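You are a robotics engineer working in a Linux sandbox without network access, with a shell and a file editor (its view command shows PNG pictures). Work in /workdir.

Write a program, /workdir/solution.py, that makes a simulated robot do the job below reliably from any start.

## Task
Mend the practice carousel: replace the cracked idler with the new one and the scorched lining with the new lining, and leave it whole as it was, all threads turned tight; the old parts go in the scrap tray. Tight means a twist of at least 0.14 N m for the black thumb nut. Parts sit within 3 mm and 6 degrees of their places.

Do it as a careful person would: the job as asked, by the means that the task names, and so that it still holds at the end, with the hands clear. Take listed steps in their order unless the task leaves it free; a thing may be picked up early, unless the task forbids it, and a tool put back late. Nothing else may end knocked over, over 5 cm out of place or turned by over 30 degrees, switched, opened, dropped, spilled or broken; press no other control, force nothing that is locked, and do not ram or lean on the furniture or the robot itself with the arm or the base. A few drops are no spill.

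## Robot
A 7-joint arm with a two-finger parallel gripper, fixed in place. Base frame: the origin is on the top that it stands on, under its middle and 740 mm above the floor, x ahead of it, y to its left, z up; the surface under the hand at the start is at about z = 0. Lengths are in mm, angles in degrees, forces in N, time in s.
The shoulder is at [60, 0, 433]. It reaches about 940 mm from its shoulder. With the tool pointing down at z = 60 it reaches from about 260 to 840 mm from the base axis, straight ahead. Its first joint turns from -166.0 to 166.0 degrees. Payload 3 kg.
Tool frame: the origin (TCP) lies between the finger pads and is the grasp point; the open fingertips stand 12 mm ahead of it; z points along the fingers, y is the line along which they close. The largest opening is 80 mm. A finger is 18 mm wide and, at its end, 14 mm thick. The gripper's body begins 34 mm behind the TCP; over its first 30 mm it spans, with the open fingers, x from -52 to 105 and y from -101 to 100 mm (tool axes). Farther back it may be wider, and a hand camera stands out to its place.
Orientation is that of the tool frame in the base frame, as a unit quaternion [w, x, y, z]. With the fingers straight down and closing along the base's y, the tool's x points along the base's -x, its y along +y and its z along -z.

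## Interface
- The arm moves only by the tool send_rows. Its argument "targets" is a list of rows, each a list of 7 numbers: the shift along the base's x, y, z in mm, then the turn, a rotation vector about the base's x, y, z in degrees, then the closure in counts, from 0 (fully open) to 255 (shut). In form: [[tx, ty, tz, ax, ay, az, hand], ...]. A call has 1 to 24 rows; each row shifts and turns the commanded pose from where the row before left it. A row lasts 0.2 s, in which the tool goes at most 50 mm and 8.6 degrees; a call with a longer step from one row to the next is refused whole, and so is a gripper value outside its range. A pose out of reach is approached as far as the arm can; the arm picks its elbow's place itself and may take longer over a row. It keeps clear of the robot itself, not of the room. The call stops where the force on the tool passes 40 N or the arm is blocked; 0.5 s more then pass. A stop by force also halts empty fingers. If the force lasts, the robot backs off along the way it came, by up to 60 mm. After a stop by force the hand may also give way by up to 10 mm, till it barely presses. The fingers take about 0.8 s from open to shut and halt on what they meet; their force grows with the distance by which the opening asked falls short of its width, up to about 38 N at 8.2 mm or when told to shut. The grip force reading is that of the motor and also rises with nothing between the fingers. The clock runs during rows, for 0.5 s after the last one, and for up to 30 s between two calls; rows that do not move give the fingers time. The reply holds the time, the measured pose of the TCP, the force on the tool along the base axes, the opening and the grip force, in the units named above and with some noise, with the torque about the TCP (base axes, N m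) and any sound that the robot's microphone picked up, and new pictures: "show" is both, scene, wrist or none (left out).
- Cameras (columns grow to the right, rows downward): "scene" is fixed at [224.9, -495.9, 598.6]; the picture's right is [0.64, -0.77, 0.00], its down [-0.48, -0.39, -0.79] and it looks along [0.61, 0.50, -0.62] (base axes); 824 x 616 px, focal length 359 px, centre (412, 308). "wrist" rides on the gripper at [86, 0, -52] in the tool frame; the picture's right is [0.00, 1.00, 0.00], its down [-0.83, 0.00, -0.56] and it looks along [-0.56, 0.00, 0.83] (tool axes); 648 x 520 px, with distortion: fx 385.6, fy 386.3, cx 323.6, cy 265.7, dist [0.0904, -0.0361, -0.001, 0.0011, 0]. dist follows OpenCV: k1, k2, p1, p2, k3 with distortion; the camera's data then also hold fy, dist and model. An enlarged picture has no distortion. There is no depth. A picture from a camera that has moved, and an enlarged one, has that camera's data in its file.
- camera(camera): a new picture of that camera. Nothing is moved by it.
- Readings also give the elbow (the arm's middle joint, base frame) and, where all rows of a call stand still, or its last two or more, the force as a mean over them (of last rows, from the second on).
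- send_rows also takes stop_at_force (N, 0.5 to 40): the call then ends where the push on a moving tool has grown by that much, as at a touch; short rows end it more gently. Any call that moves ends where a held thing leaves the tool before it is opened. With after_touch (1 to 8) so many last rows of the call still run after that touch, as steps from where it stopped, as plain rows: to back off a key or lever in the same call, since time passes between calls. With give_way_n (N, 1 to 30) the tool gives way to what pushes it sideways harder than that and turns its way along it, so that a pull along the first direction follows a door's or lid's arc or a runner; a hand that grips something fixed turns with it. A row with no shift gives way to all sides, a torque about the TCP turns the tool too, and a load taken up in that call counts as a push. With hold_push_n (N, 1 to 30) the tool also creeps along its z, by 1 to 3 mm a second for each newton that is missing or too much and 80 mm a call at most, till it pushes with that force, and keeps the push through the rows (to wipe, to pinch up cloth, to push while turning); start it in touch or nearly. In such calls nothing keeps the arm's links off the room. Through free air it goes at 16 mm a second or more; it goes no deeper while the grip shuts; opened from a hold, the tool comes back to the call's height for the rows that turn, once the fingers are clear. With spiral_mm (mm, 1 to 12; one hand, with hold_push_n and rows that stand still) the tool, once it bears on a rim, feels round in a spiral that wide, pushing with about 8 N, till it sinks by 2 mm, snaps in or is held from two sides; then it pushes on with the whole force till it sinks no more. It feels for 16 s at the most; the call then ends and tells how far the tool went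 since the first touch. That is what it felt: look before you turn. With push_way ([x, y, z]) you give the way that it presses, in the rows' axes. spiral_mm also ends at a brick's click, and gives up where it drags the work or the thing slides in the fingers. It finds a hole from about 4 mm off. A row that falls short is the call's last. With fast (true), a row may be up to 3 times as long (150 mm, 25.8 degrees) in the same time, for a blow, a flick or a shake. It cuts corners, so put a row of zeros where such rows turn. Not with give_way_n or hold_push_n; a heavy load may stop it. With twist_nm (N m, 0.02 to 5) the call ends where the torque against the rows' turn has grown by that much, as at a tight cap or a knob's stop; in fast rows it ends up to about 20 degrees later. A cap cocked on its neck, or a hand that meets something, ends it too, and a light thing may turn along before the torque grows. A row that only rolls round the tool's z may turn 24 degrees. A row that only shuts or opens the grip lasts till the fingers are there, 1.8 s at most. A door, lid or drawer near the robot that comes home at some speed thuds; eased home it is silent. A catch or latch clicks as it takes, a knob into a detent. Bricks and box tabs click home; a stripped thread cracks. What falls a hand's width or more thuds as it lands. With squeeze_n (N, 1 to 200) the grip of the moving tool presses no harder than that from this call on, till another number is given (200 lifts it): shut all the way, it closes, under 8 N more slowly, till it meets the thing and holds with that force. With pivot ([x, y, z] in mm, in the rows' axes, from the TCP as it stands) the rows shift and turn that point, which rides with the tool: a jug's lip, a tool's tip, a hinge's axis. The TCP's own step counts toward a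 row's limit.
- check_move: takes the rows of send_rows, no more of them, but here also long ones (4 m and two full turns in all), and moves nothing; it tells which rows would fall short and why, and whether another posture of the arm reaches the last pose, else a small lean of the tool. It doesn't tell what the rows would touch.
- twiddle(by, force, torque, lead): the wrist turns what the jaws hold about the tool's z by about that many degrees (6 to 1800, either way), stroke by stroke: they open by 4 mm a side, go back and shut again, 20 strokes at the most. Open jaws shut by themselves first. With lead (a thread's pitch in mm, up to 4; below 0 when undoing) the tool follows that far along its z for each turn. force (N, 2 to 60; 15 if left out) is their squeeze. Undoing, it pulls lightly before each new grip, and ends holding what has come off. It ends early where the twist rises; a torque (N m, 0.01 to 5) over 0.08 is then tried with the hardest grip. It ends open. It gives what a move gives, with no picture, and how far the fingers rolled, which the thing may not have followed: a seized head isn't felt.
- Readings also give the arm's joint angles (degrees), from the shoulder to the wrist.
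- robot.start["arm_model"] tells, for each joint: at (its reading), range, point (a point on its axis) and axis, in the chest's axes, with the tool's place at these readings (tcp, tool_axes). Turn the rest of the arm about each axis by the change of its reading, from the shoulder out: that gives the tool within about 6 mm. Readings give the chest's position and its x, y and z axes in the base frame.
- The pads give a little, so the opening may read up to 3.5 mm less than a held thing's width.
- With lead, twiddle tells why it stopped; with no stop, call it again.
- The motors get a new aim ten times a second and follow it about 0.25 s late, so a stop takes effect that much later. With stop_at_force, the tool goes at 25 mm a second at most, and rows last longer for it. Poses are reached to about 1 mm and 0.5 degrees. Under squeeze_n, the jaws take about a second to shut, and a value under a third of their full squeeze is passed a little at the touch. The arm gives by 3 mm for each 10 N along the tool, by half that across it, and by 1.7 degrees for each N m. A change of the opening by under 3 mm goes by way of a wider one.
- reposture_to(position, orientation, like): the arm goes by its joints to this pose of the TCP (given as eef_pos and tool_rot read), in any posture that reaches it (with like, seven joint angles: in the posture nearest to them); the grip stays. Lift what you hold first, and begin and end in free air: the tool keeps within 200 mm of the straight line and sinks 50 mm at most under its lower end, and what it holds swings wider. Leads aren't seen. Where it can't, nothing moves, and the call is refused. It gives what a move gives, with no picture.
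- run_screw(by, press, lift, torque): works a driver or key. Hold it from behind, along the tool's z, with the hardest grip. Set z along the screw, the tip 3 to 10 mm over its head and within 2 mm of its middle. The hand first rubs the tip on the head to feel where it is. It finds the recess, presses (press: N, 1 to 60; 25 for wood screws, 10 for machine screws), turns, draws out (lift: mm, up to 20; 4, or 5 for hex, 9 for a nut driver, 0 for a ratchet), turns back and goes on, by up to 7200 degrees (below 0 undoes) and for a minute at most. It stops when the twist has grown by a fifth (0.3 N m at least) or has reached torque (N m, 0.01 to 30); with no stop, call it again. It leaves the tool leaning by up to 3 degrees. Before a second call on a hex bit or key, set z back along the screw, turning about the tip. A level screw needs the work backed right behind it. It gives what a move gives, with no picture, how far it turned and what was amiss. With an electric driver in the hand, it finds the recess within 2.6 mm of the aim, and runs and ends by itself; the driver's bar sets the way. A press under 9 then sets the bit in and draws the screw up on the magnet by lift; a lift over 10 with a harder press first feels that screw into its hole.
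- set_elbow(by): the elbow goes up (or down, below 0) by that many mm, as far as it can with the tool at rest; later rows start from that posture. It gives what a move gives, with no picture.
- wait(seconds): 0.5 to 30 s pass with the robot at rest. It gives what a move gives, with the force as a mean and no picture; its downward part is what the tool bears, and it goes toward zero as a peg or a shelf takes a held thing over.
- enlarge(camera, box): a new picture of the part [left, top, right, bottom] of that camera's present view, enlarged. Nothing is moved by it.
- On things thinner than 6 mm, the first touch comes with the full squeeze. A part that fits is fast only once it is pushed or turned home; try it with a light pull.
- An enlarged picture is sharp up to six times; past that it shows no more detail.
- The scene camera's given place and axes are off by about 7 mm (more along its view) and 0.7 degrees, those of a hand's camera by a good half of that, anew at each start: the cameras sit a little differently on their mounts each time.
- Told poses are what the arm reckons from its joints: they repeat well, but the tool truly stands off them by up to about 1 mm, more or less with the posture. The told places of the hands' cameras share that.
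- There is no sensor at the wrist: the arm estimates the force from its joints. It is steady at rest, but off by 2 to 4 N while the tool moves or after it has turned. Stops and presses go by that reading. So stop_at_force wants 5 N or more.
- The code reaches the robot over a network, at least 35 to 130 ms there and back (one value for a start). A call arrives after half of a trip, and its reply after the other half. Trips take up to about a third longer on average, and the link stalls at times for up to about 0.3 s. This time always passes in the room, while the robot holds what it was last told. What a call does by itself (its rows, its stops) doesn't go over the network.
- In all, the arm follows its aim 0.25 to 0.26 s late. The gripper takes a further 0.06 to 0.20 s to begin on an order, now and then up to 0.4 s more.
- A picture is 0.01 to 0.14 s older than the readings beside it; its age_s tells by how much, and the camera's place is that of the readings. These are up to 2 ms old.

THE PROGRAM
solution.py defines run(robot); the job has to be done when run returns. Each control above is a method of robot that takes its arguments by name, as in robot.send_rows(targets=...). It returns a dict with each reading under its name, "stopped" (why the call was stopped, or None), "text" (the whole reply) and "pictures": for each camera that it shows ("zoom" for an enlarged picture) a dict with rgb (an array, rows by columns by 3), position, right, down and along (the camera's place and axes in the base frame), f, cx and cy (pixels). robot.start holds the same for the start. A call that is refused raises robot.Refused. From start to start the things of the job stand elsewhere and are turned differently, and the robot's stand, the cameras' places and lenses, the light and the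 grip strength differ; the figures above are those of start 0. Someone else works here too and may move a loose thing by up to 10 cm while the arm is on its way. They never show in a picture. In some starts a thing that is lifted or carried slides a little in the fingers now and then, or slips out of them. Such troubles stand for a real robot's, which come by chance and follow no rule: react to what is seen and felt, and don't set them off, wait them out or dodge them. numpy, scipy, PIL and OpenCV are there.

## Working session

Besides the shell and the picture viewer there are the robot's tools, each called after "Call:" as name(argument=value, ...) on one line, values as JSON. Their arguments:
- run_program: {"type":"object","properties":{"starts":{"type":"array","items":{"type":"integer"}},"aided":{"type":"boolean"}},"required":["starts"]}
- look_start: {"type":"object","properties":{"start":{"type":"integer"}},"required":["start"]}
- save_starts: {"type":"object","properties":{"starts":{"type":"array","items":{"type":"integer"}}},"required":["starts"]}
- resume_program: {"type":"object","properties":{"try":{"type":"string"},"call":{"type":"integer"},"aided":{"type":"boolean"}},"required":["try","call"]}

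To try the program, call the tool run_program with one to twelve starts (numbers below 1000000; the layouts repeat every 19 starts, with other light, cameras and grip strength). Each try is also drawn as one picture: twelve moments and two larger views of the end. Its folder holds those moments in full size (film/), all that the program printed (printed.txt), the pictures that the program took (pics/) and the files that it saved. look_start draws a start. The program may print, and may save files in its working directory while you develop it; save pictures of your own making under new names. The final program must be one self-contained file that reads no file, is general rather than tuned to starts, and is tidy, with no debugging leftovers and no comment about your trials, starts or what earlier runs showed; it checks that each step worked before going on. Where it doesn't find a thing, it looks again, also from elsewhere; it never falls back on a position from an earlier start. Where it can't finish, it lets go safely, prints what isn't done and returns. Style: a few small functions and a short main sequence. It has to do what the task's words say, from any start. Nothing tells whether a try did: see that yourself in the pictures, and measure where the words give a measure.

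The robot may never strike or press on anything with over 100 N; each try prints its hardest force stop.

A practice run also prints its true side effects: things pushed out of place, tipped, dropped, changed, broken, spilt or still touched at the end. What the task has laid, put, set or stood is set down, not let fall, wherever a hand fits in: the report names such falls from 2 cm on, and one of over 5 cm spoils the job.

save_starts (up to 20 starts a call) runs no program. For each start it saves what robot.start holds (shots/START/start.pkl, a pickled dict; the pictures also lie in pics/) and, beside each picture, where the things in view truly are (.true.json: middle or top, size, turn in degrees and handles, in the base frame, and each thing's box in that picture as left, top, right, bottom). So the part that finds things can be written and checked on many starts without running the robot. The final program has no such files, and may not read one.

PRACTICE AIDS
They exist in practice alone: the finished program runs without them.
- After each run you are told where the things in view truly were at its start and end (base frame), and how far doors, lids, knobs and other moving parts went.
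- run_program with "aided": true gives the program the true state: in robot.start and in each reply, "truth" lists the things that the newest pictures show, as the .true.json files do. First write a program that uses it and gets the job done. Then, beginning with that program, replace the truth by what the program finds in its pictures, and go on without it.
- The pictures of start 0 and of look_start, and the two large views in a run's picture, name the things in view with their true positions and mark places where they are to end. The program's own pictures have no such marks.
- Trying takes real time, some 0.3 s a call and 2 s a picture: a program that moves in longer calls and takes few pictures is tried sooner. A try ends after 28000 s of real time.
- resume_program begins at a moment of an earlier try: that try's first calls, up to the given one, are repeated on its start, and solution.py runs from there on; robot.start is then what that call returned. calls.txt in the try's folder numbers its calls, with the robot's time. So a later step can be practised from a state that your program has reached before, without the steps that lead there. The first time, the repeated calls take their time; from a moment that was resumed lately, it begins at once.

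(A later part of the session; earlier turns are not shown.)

```bash
cd /workdir/dev; cat harness.py; cat inject.py; cat lg.sh; ./lg.sh 029_start42 170 | tail -150
```

```text
# ======================= practice harness (not part of the final program)
import pickle, time, traceback, functools
np.set_printoptions(suppress=True, precision=1, linewidth=200, floatmode='fixed')
_T = {}; _LOOKS = open('looks.bin', 'wb'); _LOG = open('log.txt', 'w'); _S = dict(t=0, n=0, pic=0, bench=None)
_NAMES = {'thumb nut': 'black thumb nut', 'disc': 'carousel disc'}
def _log(*a):
    _LOG.write(f"{_S['t']:6.1f} #{_S['n']} " + ' '.join(str(x) for x in a) + '\n'); _LOG.flush()
_print = print
def print(*a):
    _S['prints'] = _S.get('prints', 0) + 1
    if 'Trying' in a[0] and (_S['prints'] > 5 or _S.get('quiet')): return _log('PRINT', *a)
    _log('PRINT', *a); _print(f"[{_S['t']:.0f}s #{_S['n']}]", *(x.replace('Trying again: ', '')[:900 if 'Traceback' in x or 'File' in x else 90] for x in a))
def _ps(thing, p):
    if p is None: return 'None'
    t = _T.get(_NAMES.get(thing.name, thing.name))
    return f"{p.centre} tilt {angle(p.axis, UP):.1f} sc {p.score:.2f}" + (f" | err {p.centre - t['centre']} ttilt {t['tilt']}" if t else '')
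class _Spy:
    def __init__(s, r): s._r = r; s.start = r.start; s.Refused = r.Refused
    def __getattr__(s, name):
        def call(**k):
            r = getattr(s._r, name)(**k); _S['n'] += 1; _S['t'] = r.get('t', _S['t'])
            for t in r.get('truth', []):
                if 'centre' in t: _T[t['name']] = t
            for cam, pic in r.get('pictures', {}).items():
                a = _S['bench'].arm
                pickle.dump(dict(n=_S['n'], cam=cam, png=cv2.imencode('.jpg', pic['rgb'], [1, 97])[1], pic={k: v for k, v in pic.items() if k != 'rgb'}, mount=a.mount, gain=a.gain,
                                 now=r.get('truth', []), truth=dict(_T), load=a.load and a.load.name, spindle=_S['bench'].spindle), _LOOKS); _LOOKS.flush()
            text = r.get('text', '')
            heard = [l for l in text.split('\n') if 'heard' in l or 'out of reach' in l or 'rolled' in l]
            if r.get('stopped') or heard or 'spiral_mm' in k:
                _log('   ', name, np.array(r.get('eef_pos', 0)), 'w', r.get('width'), 'F', r.get('force'), (r.get('stopped') or '')[:230], [h[:150] for h in heard])
            return r
        return call
def _wrap(owner, name, after):
    f = owner[name] if isinstance(owner, dict) else getattr(owner, name)
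    def g(*a, **k):
        t = time.process_time(); r = f(*a, **k); after(r, time.process_time() - t, *a); return r
    owner.__setitem__(name, g) if isinstance(owner, dict) else setattr(owner, name, g)
def _shot(tag, view, thing, pose):
    _S['pic'] += 1; name = f"d{_S['pic']:03d}_{_S['n']}_{tag}_{thing.name.replace(' ', '_')}"
    pic = {k: v for k, v in view.picture.items() if k != 'rgb'}
    pickle.dump(dict(png=cv2.imencode('.jpg', view.picture['rgb'], [1, 97])[1], pic=pic, rows=int(view.size[1]), mount=_S['bench'].arm.mount, gain=_S['bench'].arm.gain, thing=thing.name, pose=vars(pose),
                     truth=dict(_T), pos=_S['bench'].arm.pos, turn=_S['bench'].arm.turn.as_matrix()), open(name + '.pkl', 'wb'))
_zoom = Arm.zoom
def _z(self, *a):
    _S['view'] = _zoom(self, *a); return _S['view']
Arm.zoom = _z
_wrap(Arm, 'look', lambda r, t, *a: _S.update(view=r))
_wrap(Bench, '__init__', lambda r, t, b, *a: _S.update(bench=b))
_wrap(Bench, 'inspect', lambda r, t, b, th, g: (_log('inspect', th.name, g.centre, '->', _ps(th, r), f'{t:.1f}s'), _shot('inspect', _S['view'], th, r or g)))
_wrap(Bench, 'candidates', lambda r, t, b, v, th, *a: _log('cands', th.name, [_ps(th, p) for p in r[:3]], f'{t:.1f}s'))
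def _held(r, t, b, th):
    a = b.arm; _log('held', th.name, 'was', _S['hold'], 'now', a.hold.centre, 'seen', a.turn.inv().apply(r.centre - a.pos), _ps(th, r)); _shot('held', _S['view'], th, r)
_wrap(Bench, 'check_hold', _held)
def _explored(r, t, b):
    pickle.dump((b.places[0, 0], b.margin.astype(np.float16)), open('margin.bin', 'wb')); _log('explored', f'{t:.0f}s', b.arm.mount, np.round(b.arm.gain,2).tolist(), b.spindle, [(k.name, v.centre.round().tolist(), round(bearing(v.way)), round(float(v.score),2)) for k, v in list(b.poses.items())[5:]])
    im = np.stack([np.clip(b.margin, 0, 127) * 2, np.clip(b.room, 0, 127) * 2, np.clip(b.heights(b.places, None), 0, 80) * 3], -1)
    cv2.imwrite('chart.png', im[::-1].astype(np.uint8))
_wrap(Bench, 'explore', _explored)
_wrap(Bench, 'roomiest', lambda r, t, b, th, *a: _log('roomiest', th.name, r[0], round(r[1]), round(angle(r[2], UP)), f'{r[3]:.1f} {t:.1f}s'))
_wrap(Arm, 'grip', lambda r, t, a, th: _S.update(hold=a.hold.centre) or _log('grip', th.name, a.pos, a.width, a.reply['finger_force'], np.round(a.reply['joint angles'])))
_wrap(globals(), 'straddle', lambda r, t, b, th, *a: (_log('straddle', th.name, _ps(th, r), 'tcp', b.arm.pos), _shot('straddle', _S['view'], th, r)))
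for _n in ('park', 'scrap', 'mount'):
    _wrap(globals(), _n, functools.partial(lambda n, r, t, b, th: _log(n.upper(), th.name, b.arm.pos, 'hold', b.arm.hold.centre), _n))
_run = run
def run(robot):
    try:
        (_main if '_main' in globals() else _run)(_Spy(robot))
    except Exception:
        _log(traceback.format_exc()); _print('CRASH', traceback.format_exc()[-100:])

# practice only: lets parts fall on the way, to exercise the recovery
_rng = np.random.default_rng()
_ODDS = {NUT: 0.6, CAP: 0.6, NEW_IDLER: 0.4, OLD_IDLER: 0.4, NEW_LINING: 0.4, OLD_LINING: 0.4, DISC: 0.25}
_move = Arm.move; _drops = {}; _S['quiet'] = True
def _dropping(self, pos, yaw=None, axis=None, step=30, **k):
    if self.load and apart(pos, self.aim) > 80 and _S.get('armed') and _rng.random() < _ODDS[self.load]:
        rows = self.rows_to(pos, self.yaw if yaw is None else yaw, self.axis if axis is None else axis, step)[:18]
        n = int(_rng.integers(0, len(rows))); wide = int(255 * (1 - min(self.width + 25, 80) / 80))
        rows = rows[:n] + [r[:6] + [wide] for r in rows[n:n + 2]] + [[0] * 6 + [wide]] * 2 + [[0] * 6 + [255]] * 2
        _S['armed'] = False; _log('INJECT', self.load.name)
        self.read(self.robot.send_rows(targets=rows))
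    if self.load and apart(pos, self.aim) > 80: _S['armed'] = False
    _move(self, pos, yaw, axis, step, **k)
Arm.move = _dropping
_persist = persist
def persist(*a):
    _S['armed'] = True; _persist(*a)
_find = Bench.find; _fooled = set()
def _fooling(self, thing):
    pose = _find(self, thing)
    if thing not in _fooled and pose.centre[2] < 30 and (thing is not TRAY or self.arm.load) and _rng.random() < (0.4 if thing is TRAY else 0.15):
        _fooled.add(thing); pose.centre = pose.centre + _rng.uniform(15, 100) * heading(_rng.uniform(0, 360)); _log('FOOL', thing.name, pose.centre)
    return pose
Bench.find = _fooling
#!/bin/sh
# compact log
sed -e 's/stopped in row [0-9]*: the force on the tool changed by as much as was asked[^[]*/TOUCH /; s/    send_rows/ rows/; s/  */ /g; s/\[ /[/g; s/ \[\]$//' /workdir/runs/$1/log.txt | cut -c1-${2:-190}
 810.2 #401 inspect new idler [494.0 330.2 46.0] -> [493.9 330.3 45.8] tilt 0.9 sc 0.92 | err [-1.1 0.3 -0.2] ttilt 180 2.3s
 815.2 #405 inspect idler cap [498.8 175.2 4.3] -> [498.9 171.9 10.7] tilt 1.0 sc 0.50 | err [-1.1 -1.1 3.7] ttilt 0 2.4s
 815.2 #405 roomiest idler cap [498.9 171.9 10.7] 41 0 0.4 0.1s
 831.5 #415 rows [498.1 173.6 31.3] w 27.5 F [0.0, -0.5, 1.3] TOUCH
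 832.3 #416 PRINT Trying again: something keeps the fingers from the idler cap.
 837.6 #421 inspect idler cap [498.3 173.4 6.7] -> [500.6 172.0 11.2] tilt 0.8 sc 0.53 | err [-1.4 -2.0 4.2] ttilt 0 2.5s
 837.6 #421 roomiest idler cap [500.6 172.0 11.2] 51 0 0.6 0.1s
 853.1 #431 rows [500.2 173.8 31.0] w 27.5 F [0.6, -1.2, 1.2] TOUCH
 853.9 #432 PRINT Trying again: something keeps the fingers from the idler cap.
 858.8 #437 inspect idler cap [500.1 173.5 7.7] -> [502.7 172.4 10.7] tilt 1.1 sc 0.60 | err [-0.3 -1.6 3.7] ttilt 0 2.7s
 858.8 #437 roomiest idler cap [502.7 172.4 10.7] 31 0 0.2 0.1s
 876.2 #448 rows [503.0 175.0 31.8] w 27.5 F [-0.6, -0.5, 1.5] TOUCH
 877.0 #449 PRINT Trying again: something keeps the fingers from the idler cap.
 883.3 #455 inspect idler cap [502.1 173.9 6.8] -> [504.7 172.3 10.7] tilt 1.1 sc 0.62 | err [-0.3 -1.7 3.7] ttilt 0 2.7s
 883.3 #455 roomiest idler cap [504.7 172.3 10.7] 61 0 0.8 0.1s
 902.2 #469 rows [504.7 174.1 31.1] w 27.5 F [1.4, 1.4, 1.6] TOUCH
 903.0 #470 PRINT Trying again: something keeps the fingers from the idler cap.
 907.7 #475 inspect idler cap [504.0 174.0 7.0] -> [507.0 173.4 9.7] tilt 1.0 sc 0.66 | err [-1.0 -0.6 2.7] ttilt 0 2.5s
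 907.7 #475 roomiest idler cap [507.0 173.4 9.7] 71 0 1.0 0.1s
 927.9 #491 rows [507.1 174.6 30.2] w 27.5 F [-0.8, 0.4, 1.1] TOUCH
 928.7 #492 PRINT Trying again: something keeps the fingers from the idler cap.
 933.2 #497 inspect idler cap [506.7 174.2 8.0] -> [510.9 174.6 9.2] tilt 1.1 sc 0.71 | err [-1.1 -1.4 2.2] ttilt 0 2.6s
 933.2 #497 roomiest idler cap [510.9 174.6 9.2] 21 0 0.0 0.1s
 954.5 #513 rows [511.1 176.3 32.3] w 27.5 F [-1.1, -0.3, 1.1] TOUCH
 955.2 #514 PRINT Trying again: something keeps the fingers from the idler cap.
 960.9 #519 inspect idler cap [510.7 175.6 6.7] -> [511.2 174.7 9.4] tilt 1.1 sc 0.74 | err [-0.8 -0.3 2.4] ttilt 0 2.7s
 960.9 #519 roomiest idler cap [511.2 174.7 9.4] 81 0 1.2 0.1s
 982.8 #537 rows [511.6 175.7 30.0] w 27.5 F [0.2, 1.9, 1.6] TOUCH
 983.6 #538 PRINT Trying again: something keeps the fingers from the idler cap.
 987.9 #543 inspect idler cap [510.9 175.6 7.2] -> [515.1 176.5 10.9] tilt 3.4 sc 0.74 | err [-0.9 -1.5 3.9] ttilt 0 2.3s
 987.9 #543 roomiest idler cap [515.1 176.5 10.9] -34 0 1.1 0.1s
1006.6 #554 rows [515.5 177.6 31.7] w 27.5 F [0.7, 1.3, -1.5] TOUCH
1007.4 #555 PRINT Trying again: something keeps the fingers from the idler cap.
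1014.6 #560 inspect idler cap [514.8 177.5 7.2] -> [513.0 176.5 9.9] tilt 3.8 sc 0.70 | err [-1.0 -0.5 2.9] ttilt 0 2.4s
1014.6 #560 roomiest idler cap [513.0 176.5 9.9] -44 0 1.3 0.1s
1032.7 #570 rows [513.1 177.2 31.7] w 27.5 F [2.1, -2.1, -0.8] TOUCH
1033.5 #571 PRINT Trying again: something keeps the fingers from the idler cap.
1041.6 #577 inspect idler cap [512.9 177.2 7.3] -> [508.6 177.0 6.3] tilt 4.0 sc 0.76 | err [-1.4 1.0 -0.7] ttilt 0 2.0s
1041.6 #577 FOOL idler cap [457.2 195.0 6.3]
1041.6 #577 roomiest idler cap [457.2 195.0 6.3] 81 0 1.9 0.1s
1050.4 #583 PRINT Trying again: the idler cap is no longer where it was.
1054.8 #587 inspect idler cap [457.2 195.0 6.3] -> [457.4 193.7 7.3] tilt 6.1 sc 0.01 | err [-52.6 17.7 0.3] ttilt 0 1.5s
1057.1 #589 cands idler cap ['[509.6 177.6 2.0] tilt 5.1 sc 0.80 | err [-0.4 1.6 -5.0] ttilt 0'] 4.7s
1064.4 #594 inspect idler cap [509.6 177.6 2.0] -> [508.9 176.7 7.3] tilt 3.6 sc 0.76 | err [-1.1 0.7 0.3] ttilt 0 2.4s
1064.4 #594 roomiest idler cap [508.9 176.7 7.3] 91 0 1.4 0.1s
1080.3 #605 rows [509.4 176.6 26.2] w 27.5 F [-3.4, -3.1, -0.8] TOUCH
1081.1 #606 PRINT Trying again: something keeps the fingers from the idler cap.
1086.0 #612 inspect idler cap [508.9 176.4 7.4] -> [514.4 176.9 4.5] tilt 4.7 sc 0.95 | err [-1.6 0.9 -2.5] ttilt 0 2.4s
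1086.0 #612 roomiest idler cap [514.4 176.9 4.5] -54 0 1.5 0.1s
1104.0 #620 rows [514.5 175.3 20.2] w 27.5 F [-2.4, -0.2, 2.8] TOUCH
1104.8 #621 straddle idler cap [514.8 175.8 7.1] tilt 0.0 sc 0.87 | err [-1.2 -0.2 0.1] ttilt 0 tcp [514.6 175.6 21.4]
1106.5 #623 grip idler cap [514.6 175.5 21.4] 15.7 39.0 [25.0 44.0 -2.0 130.0 13.0 6.0 64.0]
1114.0 #630 held idler cap was [-0.0 0.3 14.3] now [-0.0 0.3 14.3] seen [0.8 0.4 13.1] [492.9 330.8 134.1] tilt 1.0 sc 0.26 | err [-2.1 -0.2 1.1] ttilt 1
1126.4 #640 rows [494.2 329.6 75.9] w 15.7 F [0.5, -2.2, 0.5] TOUCH
1128.5 #641 rows [494.4 329.7 74.8] w 16.2 F [-7.1, -6.7, 20.2] ['heard: snap']
1130.5 #642 MOUNT idler cap [494.4 329.6 74.8] hold [-0.0 0.3 14.3]
1138.8 #650 inspect idler cap [494.0 330.2 61.0] -> [493.8 330.7 59.5] tilt 4.0 sc 0.94 | err [-1.2 0.7 -1.5] ttilt 0 2.5s
1144.8 #655 inspect new lining [611.6 200.2 15.1] -> [622.7 207.5 25.3] tilt 88.2 sc 0.15 | err [115.7 -3.5 21.3] ttilt 0 2.2s
1147.8 #657 cands new lining ['[505.0 212.0 3.2] tilt 0.3 sc 0.94 | err [-2.0 1.0 -0.8] ttilt 0', '[568.3 250.8 29.6] tilt 67.8 sc 0.41 | err [61.3 39.8 25.6] ttilt 0'] 1
1162.4 #662 inspect new lining [505.0 212.0 3.2] -> [505.7 211.5 3.9] tilt 0.0 sc 0.90 | err [-1.3 0.5 -0.1] ttilt 0 2.0s
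1162.4 #662 roomiest new lining [505.7 211.5 3.9] 85 0 1.2 0.1s
1181.8 #676 straddle new lining [505.8 211.4 4.1] tilt 0.0 sc 0.91 | err [-1.2 0.4 0.1] ttilt 0 tcp [505.9 211.3 13.3]
1184.1 #678 grip new lining [505.9 211.5 13.6] 52.8 39.1 [14.0 46.0 6.0 127.0 -30.0 8.0 -37.0]
1187.8 #680 INJECT new lining
1191.2 #681 rows [469.0 286.7 148.1] w 0.0 F [1.0, -0.4, 1.1] ['heard: thud']
1191.2 #681 PRINT Trying again: the new lining slipped out of the fingers.
1194.9 #685 inspect new lining [469.0 286.7 4.0] -> [468.0 279.0 26.5] tilt 21.6 sc 0.43 | err [-6.0 4.0 -13.5] ttilt 0 1.5s
1197.3 #687 cands new lining ['[473.0 275.2 40.3] tilt 0.3 sc 0.98 | err [-1.0 0.2 0.3] ttilt 0', '[448.5 329.8 61.6] tilt 0.3 sc 0.73 | err [-25.5 54.8 21.6] ttilt 0', '
1209.5 #692 inspect new lining [473.0 275.2 40.3] -> [473.0 275.5 39.9] tilt 0.1 sc 0.98 | err [-1.0 0.5 -0.1] ttilt 0 1.9s
1209.5 #692 roomiest new lining [473.0 275.5 39.9] -56 0 1.8 0.1s
1231.0 #706 straddle new lining [473.1 275.3 40.3] tilt 0.0 sc 0.85 | err [-0.9 0.3 0.3] ttilt 0 tcp [473.4 275.7 50.1]
1233.2 #708 grip new lining [473.3 275.6 49.9] 52.2 38.2 [39.0 40.0 -3.0 131.0 12.0 9.0 81.0]
1239.6 #714 held new lining was [-0.1 -0.5 9.8] now [-0.1 0.4 9.8] seen [-0.1 0.4 9.7] [448.2 331.3 137.7] tilt 0.2 sc 0.75 | err [-0.8 0.3 0.7] ttilt 0
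1252.0 #721 rows [448.3 329.3 79.0] w 51.9 F [-1.9, 0.0, 1.6] TOUCH
1252.9 #722 MOUNT new lining [448.2 329.2 79.0] hold [-0.1 0.4 9.8]
1259.0 #727 inspect new lining [448.6 330.1 69.0] -> [448.3 329.7 68.9] tilt 0.3 sc 0.81 | err [-1.7 -0.3 -0.1] ttilt 0 1.8s
1264.7 #730 inspect disc [520.6 -4.2 12.3] -> [505.8 18.1 14.7] tilt 8.1 sc 0.35 | err [3.8 -11.9 1.7] ttilt 0 0.6s
1266.1 #732 cands disc ['[501.0 30.6 12.7] tilt 0.1 sc 0.93 | err [-1.0 0.6 -0.3] ttilt 0'] 2.9s
1270.8 #735 inspect disc [501.0 30.6 12.7] -> [501.1 30.4 13.0] tilt 0.1 sc 0.89 | err [-0.9 0.4 0.0] ttilt 0 0.5s
1270.8 #735 roomiest disc [501.1 30.4 13.0] 4 0 0.0 0.1s
1288.7 #747 straddle disc [501.0 30.5 13.3] tilt 0.0 sc 0.86 | err [-1.0 0.5 0.3] ttilt 0 tcp [501.3 30.7 21.7]
1291.4 #750 grip disc [501.0 30.9 21.3] 39.7 39.2 [2.0 42.0 0.0 138.0 -7.0 0.0 6.0]
1299.5 #757 held disc was [0.2 -0.2 8.4] now [0.2 0.1 8.0] seen [0.7 0.1 7.7] [447.4 329.5 139.4] tilt 0.3 sc 0.70 | err [-1.6 0.5 0.4] ttilt 0
1313.6 #768 rows [448.9 330.1 94.3] w 39.7 F [0.5, -0.2, -2.9] TOUCH
1314.7 #769 MOUNT disc [448.9 330.1 94.3] hold [0.2 0.1 8.0]
1321.4 #774 inspect disc [448.6 330.1 86.0] -> [448.7 330.4 86.2] tilt 0.1 sc 0.88 | err [-1.3 0.4 0.2] ttilt 0 0.6s
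1325.6 #778 inspect thumb nut [420.9 171.7 9.0] -> [422.0 171.2 7.7] tilt 8.4 sc 0.02 | err [56.0 -34.8 -0.3] ttilt 0 1.5s
1327.9 #780 cands thumb nut ['[363.6 207.6 6.3] tilt 2.0 sc 0.90 | err [-2.4 1.6 -1.7] ttilt 0', '[543.8 311.1 27.5] tilt 50.3 sc 0.28 | err [177.8 105.1 19.5] ttilt 0', 
1346.3 #785 inspect thumb nut [363.6 207.6 6.3] -> [364.5 206.8 7.6] tilt 0.8 sc 0.72 | err [-1.5 0.8 -0.4] ttilt 0 3.8s
1346.3 #785 FOOL thumb nut [429.6 176.2 7.6]
1346.3 #785 roomiest thumb nut [429.6 176.2 7.6] 60 0 0.7 0.1s
1358.8 #792 PRINT Trying again: the thumb nut is no longer where it was.
1363.8 #796 inspect thumb nut [429.6 176.2 7.6] -> [429.6 176.0 8.0] tilt 5.6 sc 0.02 | err [63.6 -30.0 -0.0] ttilt 0 1.9s
1366.5 #798 cands thumb nut ['[364.6 206.7 7.6] tilt 1.0 sc 0.88 | err [-1.4 0.7 -0.4] ttilt 0', '[551.2 281.4 8.1] tilt 132.6 sc 0.38 | err [185.2 75.4 0.1] ttilt 0', '[
1386.3 #803 inspect thumb nut [364.6 206.7 7.6] -> [365.0 205.3 9.2] tilt 7.4 sc 0.71 | err [-1.0 -0.7 1.2] ttilt 0 3.5s
1386.3 #803 roomiest thumb nut [365.0 205.3 9.2] 89 0 1.1 0.1s
1405.5 #815 straddle thumb nut [364.5 206.6 8.1] tilt 0.0 sc 0.66 | err [-1.5 0.6 0.1] ttilt 0 tcp [364.6 206.9 14.3]
1407.5 #817 grip thumb nut [364.5 206.9 14.4] 22.9 38.8 [37.0 43.0 -10.0 147.0 -37.0 -11.0 -23.0]
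1411.2 #819 INJECT thumb nut
1413.7 #820 rows [385.0 238.0 147.8] w 0.0 F [0.4, 1.5, -0.8] ['heard: thud']
1413.7 #820 PRINT Trying again: the thumb nut slipped out of the fingers.
1416.5 #824 inspect thumb nut [385.0 238.0 8.0] -> [376.6 224.4 5.9] tilt 4.2 sc 0.62 | err [-1.4 0.4 -2.1] ttilt 0 3.6s
1416.5 #824 roomiest thumb nut [376.6 224.4 5.9] 70 0 4.2 0.1s
1432.2 #832 rows [378.5 224.9 33.0] w 35.1 F [-1.0, 0.5, -1.2] TOUCH
1432.9 #833 PRINT Trying again: something keeps the fingers from the thumb nut.
1437.9 #838 inspect thumb nut [377.0 224.1 8.6] -> [375.7 227.0 0.9] tilt 2.9 sc 0.74 | err [-2.3 3.0 -7.1] ttilt 0 3.4s
1437.9 #838 roomiest thumb nut [375.7 227.0 0.9] 66 0 0.6 0.1s
1451.5 #845 rows [376.1 225.2 48.1] w 35.1 F [1.3, -1.5, 1.2] TOUCH
1451.5 #845 PRINT Trying again: the arm didn't get to [377.0 224.0 37.0]: TOUCH 
1456.2 #850 inspect thumb nut [377.1 224.4 8.2] -> [376.3 226.4 2.1] tilt 2.1 sc 0.72 | err [-1.7 2.4 -5.9] ttilt 0 2.7s
1456.2 #850 roomiest thumb nut [376.3 226.4 2.1] 71 0 0.7 0.1s
1473.5 #862 rows [376.8 225.2 33.2] w 35.1 F [-1.5, 0.3, 1.0] TOUCH
1474.3 #863 PRINT Trying again: something keeps the fingers from the thumb nut.
1479.2 #868 inspect thumb nut [377.2 224.5 7.9] -> [376.6 226.0 3.2] tilt 2.4 sc 0.69 | err [-1.4 2.0 -4.8] ttilt 0 2.3s
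1479.2 #868 roomiest thumb nut [376.6 226.0 3.2] 71 0 0.7 0.1s
1493.2 #876 rows [378.1 224.9 33.0] w 35.1 F [-1.7, -1.4, 3.4] TOUCH
1494.0 #877 PRINT Trying again: something keeps the fingers from the thumb nut.
1499.0 #882 inspect thumb nut [377.3 224.6 8.1] -> [375.9 226.2 2.7] tilt 4.5 sc 0.73 | err [-2.1 2.2 -5.3] ttilt 0 3.4s
1499.0 #882 roomiest thumb nut [375.9 226.2 2.7] 71 0 0.7 0.1s
1520.0 #898 rows [377.4 224.5 33.6] w 35.1 F [-0.1, -1.3, 2.5] TOUCH
1520.8 #899 PRINT Trying again: something keeps the fingers from the thumb nut.
1525.7 #904 inspect thumb nut [377.1 224.5 8.3] -> [376.3 226.4 2.6] tilt 2.1 sc 0.72 | err [-1.7 2.4 -5.4] ttilt 0 3.3s
1525.7 #904 roomiest thumb nut [376.3 226.4 2.6] 61 0 0.5 0.1s
1539.2 #911 rows [377.3 224.7 48.0] w 35.1 F [0.6, 1.0, 2.5] TOUCH
1539.2 #911 PRINT Trying again: the arm didn't get to [377.0 225.0 37.0]: TOUCH 
1544.1 #916 inspect thumb nut [377.2 224.5 8.1] -> [376.2 226.1 2.7] tilt 4.2 sc 0.73 | err [-1.8 2.1 -5.3] ttilt 0 3.1s
1544.1 #916 roomiest thumb nut [376.2 226.1 2.7] 71 0 0.7 0.1s
1559.5 #925 rows [377.1 225.2 32.7] w 35.1 F [0.3, -0.7, 1.3] TOUCH
1560.3 #926 PRINT Trying again: something keeps the fingers from the thumb nut.
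1565.3 #931 inspect thumb nut [377.1 224.5 8.0] -> [377.6 223.6 8.4] tilt 7.4 sc 0.68 | err [-0.4 -0.4 0.4] ttilt 0 3.4s
1565.3 #931 roomiest thumb nut [377.6 223.6 8.4] 75 0 7.8 0.1s
1583.3 #943 rows [378.2 225.1 33.1] w 35.1 F [-0.8, -1.7, 1.1] TOUCH
1584.1 #944 PRINT Trying again: something keeps the fingers from the thumb nut.
1588.8 #949 inspect thumb nut [377.2 224.5 8.0] -> [376.4 225.5 4.2] tilt 4.8 sc 0.72 | err [-1.6 1.5 -3.8] ttilt 0 2.9s
1588.8 #949 roomiest thumb nut [376.4 225.5 4.2] 60 0 2.8 0.1s
1602.0 #956 rows [376.4 223.7 48.2] w 35.1 F [1.8, 1.8, 0.8] TOUCH
1602.0 #956 PRINT Trying again: the arm didn't get to [377.0 224.0 38.0]: TOUCH 
1607.0 #961 inspect thumb nut [377.1 224.4 8.5] -> [376.1 226.1 3.0] tilt 4.7 sc 0.72 | err [-1.9 2.1 -5.0] ttilt 0 3.0s
1607.0 #961 roomiest thumb nut [376.1 226.1 3.0] 71 0 0.7 0.1s
1625.5 #974 rows [378.3 225.0 32.6] w 35.1 F [1.0, 1.1, 3.0] TOUCH
1626.3 #975 PRINT Trying again: something keeps the fingers from the thumb nut.
1631.2 #980 inspect thumb nut [377.1 224.6 7.9] -> [376.0 226.2 2.4] tilt 4.6 sc 0.70 | err [-2.0 2.2 -5.6] ttilt 0 2.9s
1631.2 #980 roomiest thumb nut [376.0 226.2 2.4] 61 0 0.5 0.1s
1644.1 #987 rows [376.6 223.2 48.5] w 35.1 F [-1.4, -1.9, -2.5] TOUCH
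1644.1 #987 PRINT Trying again: the arm didn't get to [377.0 224.0 37.0]: TOUCH 
1649.0 #992 inspect thumb nut [377.3 224.2 8.4] -> [375.8 226.0 2.4] tilt 4.4 sc 0.71 | err [-2.2 2.0 -5.6] ttilt 0 2.7s
1649.0 #992 roomiest thumb nut [375.8 226.0 2.4] 71 0 0.7 0.1s
1665.4 #1002 rows [377.9 225.1 33.2] w 35.1 F [-0.7, -0.2, 0.2] TOUCH
1666.1 #1003 PRINT Trying again: something keeps the fingers from the thumb nut.
1666.1 #1003 PRINT Stopped, as it failed too often. Not done: fit and tighten the thumb nut.
```

```bash
cd /workdir/dev; ls ../runs/029_start42/*.pkl | sed 's/.*\///' | awk -F_ '$2>380 && $2<480' ; ./lg.sh 029_start42 200 | grep -n -i "cap\|explored\|INJECT" | head -40
```

```text
d031_382_straddle_new_idler.pkl
d032_391_held_new_idler.pkl
d033_401_inspect_new_idler.pkl
d034_405_inspect_idler_cap.pkl
d035_421_inspect_idler_cap.pkl
d036_437_inspect_idler_cap.pkl
d037_455_inspect_idler_cap.pkl
d038_475_inspect_idler_cap.pkl
5: 110.1 #75 explored 80s [1.4 0.6 3.9 -0.1 0.4 0.3] [0.93, 0.9, 0.87] [448.6 330.1 0.0] [('scrap tray', [718.0, 407.0, 15.0], 0, 0.94), ('base', [449.0, 330.0, 0.0], -2, 0.0), ('idler cap', [494.0, 329
27: 441.5 #155 INJECT scorched lining
36: 485.2 #193 inspect idler cap [493.5 328.8 61.0] -> [493.8 330.8 59.9] tilt 3.8 sc 0.94 | err [-1.2 0.8 -1.1] ttilt 0 2.6s
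37: 485.2 #193 roomiest idler cap [493.8 330.8 59.9] -18 0 2.2 0.1s
38: 503.0 #203 straddle idler cap [494.0 330.2 60.8] tilt 0.0 sc 0.93 | err [-1.0 0.2 -0.2] ttilt 0 tcp [493.9 330.3 67.2]
39: 505.1 #205 grip idler cap [494.0 330.3 67.3] 16.5 39.2 [38.0 41.0 -0.0 122.0 0.0 17.0 55.0]
41: 507.9 #206 roomiest idler cap [500.6 190.1 7.0] 73 0 -0.3 0.6s
42: 509.9 #207 INJECT idler cap
44: 514.0 #208 PRINT Trying again: the idler cap slipped out of the fingers.
45: 516.6 #212 inspect idler cap [499.8 201.7 7.0] -> [505.6 211.5 4.7] tilt 4.7 sc 0.95 | err [-1.4 1.5 -2.3] ttilt 0 2.5s
46: 516.6 #212 roomiest idler cap [505.6 211.5 4.7] 85 0 1.2 0.1s
47: 533.7 #222 straddle idler cap [505.7 210.3 7.2] tilt 0.0 sc 0.95 | err [-1.3 0.3 0.2] ttilt 0 tcp [505.5 209.9 14.4]
48: 535.5 #224 grip idler cap [505.5 209.9 14.5] 16.8 39.5 [14.0 46.0 6.0 127.0 -30.0 8.0 -37.0]
49: 536.8 #225 roomiest idler cap [500.6 174.1 7.0] 72 0 -0.1 0.6s
51: 550.3 #230 PARK idler cap [500.1 173.7 14.4] hold [-0.4 -0.2 7.2]
52: 555.0 #235 inspect idler cap [500.6 174.1 7.0] -> [498.8 175.2 4.3] tilt 4.5 sc 0.94 | err [-1.2 1.2 -2.7] ttilt 0 2.7s
56: 588.7 #260 INJECT cracked idler
80: 697.5 #329 INJECT new idler
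100: 815.2 #405 inspect idler cap [498.8 175.2 4.3] -> [498.9 171.9 10.7] tilt 1.0 sc 0.50 | err [-1.1 -1.1 3.7] ttilt 0 2.4s
101: 815.2 #405 roomiest idler cap [498.9 171.9 10.7] 41 0 0.4 0.1s
103: 832.3 #416 PRINT Trying again: something keeps the fingers from the idler cap.
104: 837.6 #421 inspect idler cap [498.3 173.4 6.7] -> [500.6 172.0 11.2] tilt 0.8 sc 0.53 | err [-1.4 -2.0 4.2] ttilt 0 2.5s
105: 837.6 #421 roomiest idler cap [500.6 172.0 11.2] 51 0 0.6 0.1s
107: 853.9 #432 PRINT Trying again: something keeps the fingers from the idler cap.
108: 858.8 #437 inspect idler cap [500.1 173.5 7.7] -> [502.7 172.4 10.7] tilt 1.1 sc 0.60 | err [-0.3 -1.6 3.7] ttilt 0 2.7s
109: 858.8 #437 roomiest idler cap [502.7 172.4 10.7] 31 0 0.2 0.1s
111: 877.0 #449 PRINT Trying again: something keeps the fingers from the idler cap.
112: 883.3 #455 inspect idler cap [502.1 173.9 6.8] -> [504.7 172.3 10.7] tilt 1.1 sc 0.62 | err [-0.3 -1.7 3.7] ttilt 0 2.7s
113: 883.3 #455 roomiest idler cap [504.7 172.3 10.7] 61 0 0.8 0.1s
115: 903.0 #470 PRINT Trying again: something keeps the fingers from the idler cap.
116: 907.7 #475 inspect idler cap [504.0 174.0 7.0] -> [507.0 173.4 9.7] tilt 1.0 sc 0.66 | err [-1.0 -0.6 2.7] ttilt 0 2.5s
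117: 907.7 #475 roomiest idler cap [507.0 173.4 9.7] 71 0 1.0 0.1s
119: 928.7 #492 PRINT Trying again: something keeps the fingers from the idler cap.
120: 933.2 #497 inspect idler cap [506.7 174.2 8.0] -> [510.9 174.6 9.2] tilt 1.1 sc 0.71 | err [-1.1 -1.4 2.2] ttilt 0 2.6s
121: 933.2 #497 roomiest idler cap [510.9 174.6 9.2] 21 0 0.0 0.1s
123: 955.2 #514 PRINT Trying again: something keeps the fingers from the idler cap.
124: 960.9 #519 inspect idler cap [510.7 175.6 6.7] -> [511.2 174.7 9.4] tilt 1.1 sc 0.74 | err [-0.8 -0.3 2.4] ttilt 0 2.7s
125: 960.9 #519 roomiest idler cap [511.2 174.7 9.4] 81 0 1.2 0.1s
127: 983.6 #538 PRINT Trying again: something keeps the fingers from the idler cap.
128: 987.9 #543 inspect idler cap [510.9 175.6 7.2] -> [515.1 176.5 10.9] tilt 3.4 sc 0.74 | err [-0.9 -1.5 3.9] ttilt 0 2.3s
```

```bash
cd /workdir/dev; ./lg.sh 029_start43 200 | grep -n "PRINT\|INJECT\|FOOL\|explored" | head -60
```

```text
5: 110.3 #76 explored 81s [2.7 -1.6 -1.4 0.2 -0.5 -0.3] [1.01, 0.96, 0.9] [500.0 280.8 0.0] [('scrap tray', [770.0, 364.0, 15.0], 1, 0.96), ('base', [500.0, 281.0, 0.0], 3, 0.0), ('idler cap', [545.0, 2
13: 354.8 #103 INJECT thumb nut
15: 360.6 #104 PRINT Trying again: the thumb nut slipped out of the fingers.
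19: 381.6 #114 FOOL thumb nut [399.1 119.5 7.5]
23: 402.1 #126 PRINT Trying again: the fingers didn't close round the thumb nut.
29: 431.6 #145 INJECT disc
30: 433.9 #146 PRINT Trying again: the disc slipped out of the fingers.
40: 486.3 #182 FOOL disc [574.7 46.3 12.5]
45: 520.8 #210 FOOL scrap tray [751.8 288.7 15.0]
48: 529.0 #212 PRINT Trying again: the arm didn't get to [725.0 289.0 42.0]: TOUCH 
69: 643.4 #285 INJECT idler cap
70: 645.6 #286 PRINT Trying again: the idler cap slipped out of the fingers.
108: 880.6 #437 FOOL idler cap [264.9 347.4 4.1]
110: 890.4 #443 PRINT Trying again: the idler cap is no longer where it was.
124: 969.1 #500 FOOL new lining [666.7 198.3 22.2]
127: 992.2 #518 PRINT Trying again: the fingers didn't close round the new lining.
132:1018.6 #535 INJECT new lining
134:1022.0 #536 PRINT Trying again: the new lining slipped out of the fingers.
178:1493.5 #775 PRINT Trying again: it found no way there; nothing moved.
201:1839.5 #924 PRINT Trying again: the thumb nut is no longer where it was.
224:2184.9 #1068 PRINT Trying again: the arm didn't get to [391.0 278.0 37.0]: TOUCH 
227:2203.4 #1079 PRINT Trying again: the thumb nut is no longer where it was.
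231:2225.6 #1091 PRINT Trying again: the arm didn't get to [391.0 278.0 39.0]: TOUCH 
234:2244.9 #1103 PRINT Trying again: the thumb nut is no longer where it was.
238:2267.3 #1116 PRINT Trying again: the arm didn't get to [391.0 277.0 37.0]: TOUCH 
241:2286.0 #1127 PRINT Trying again: the thumb nut is no longer where it was.
248:2364.6 #1162 PRINT Trying again: the thumb nut is no longer where it was.
254:2408.3 #1183 PRINT Trying again: the arm didn't get to [387.0 282.0 38.0]: TOUCH 
277:2753.3 #1339 PRINT Trying again: the thumb nut is no longer where it was.
280:2772.8 #1350 PRINT Trying again: the thumb nut is no longer where it was.
283:2790.9 #1361 PRINT Trying again: the thumb nut is no longer where it was.
284:2790.9 #1361 PRINT Stopped, as it failed too often. Not done: fit and tighten the thumb nut.
```

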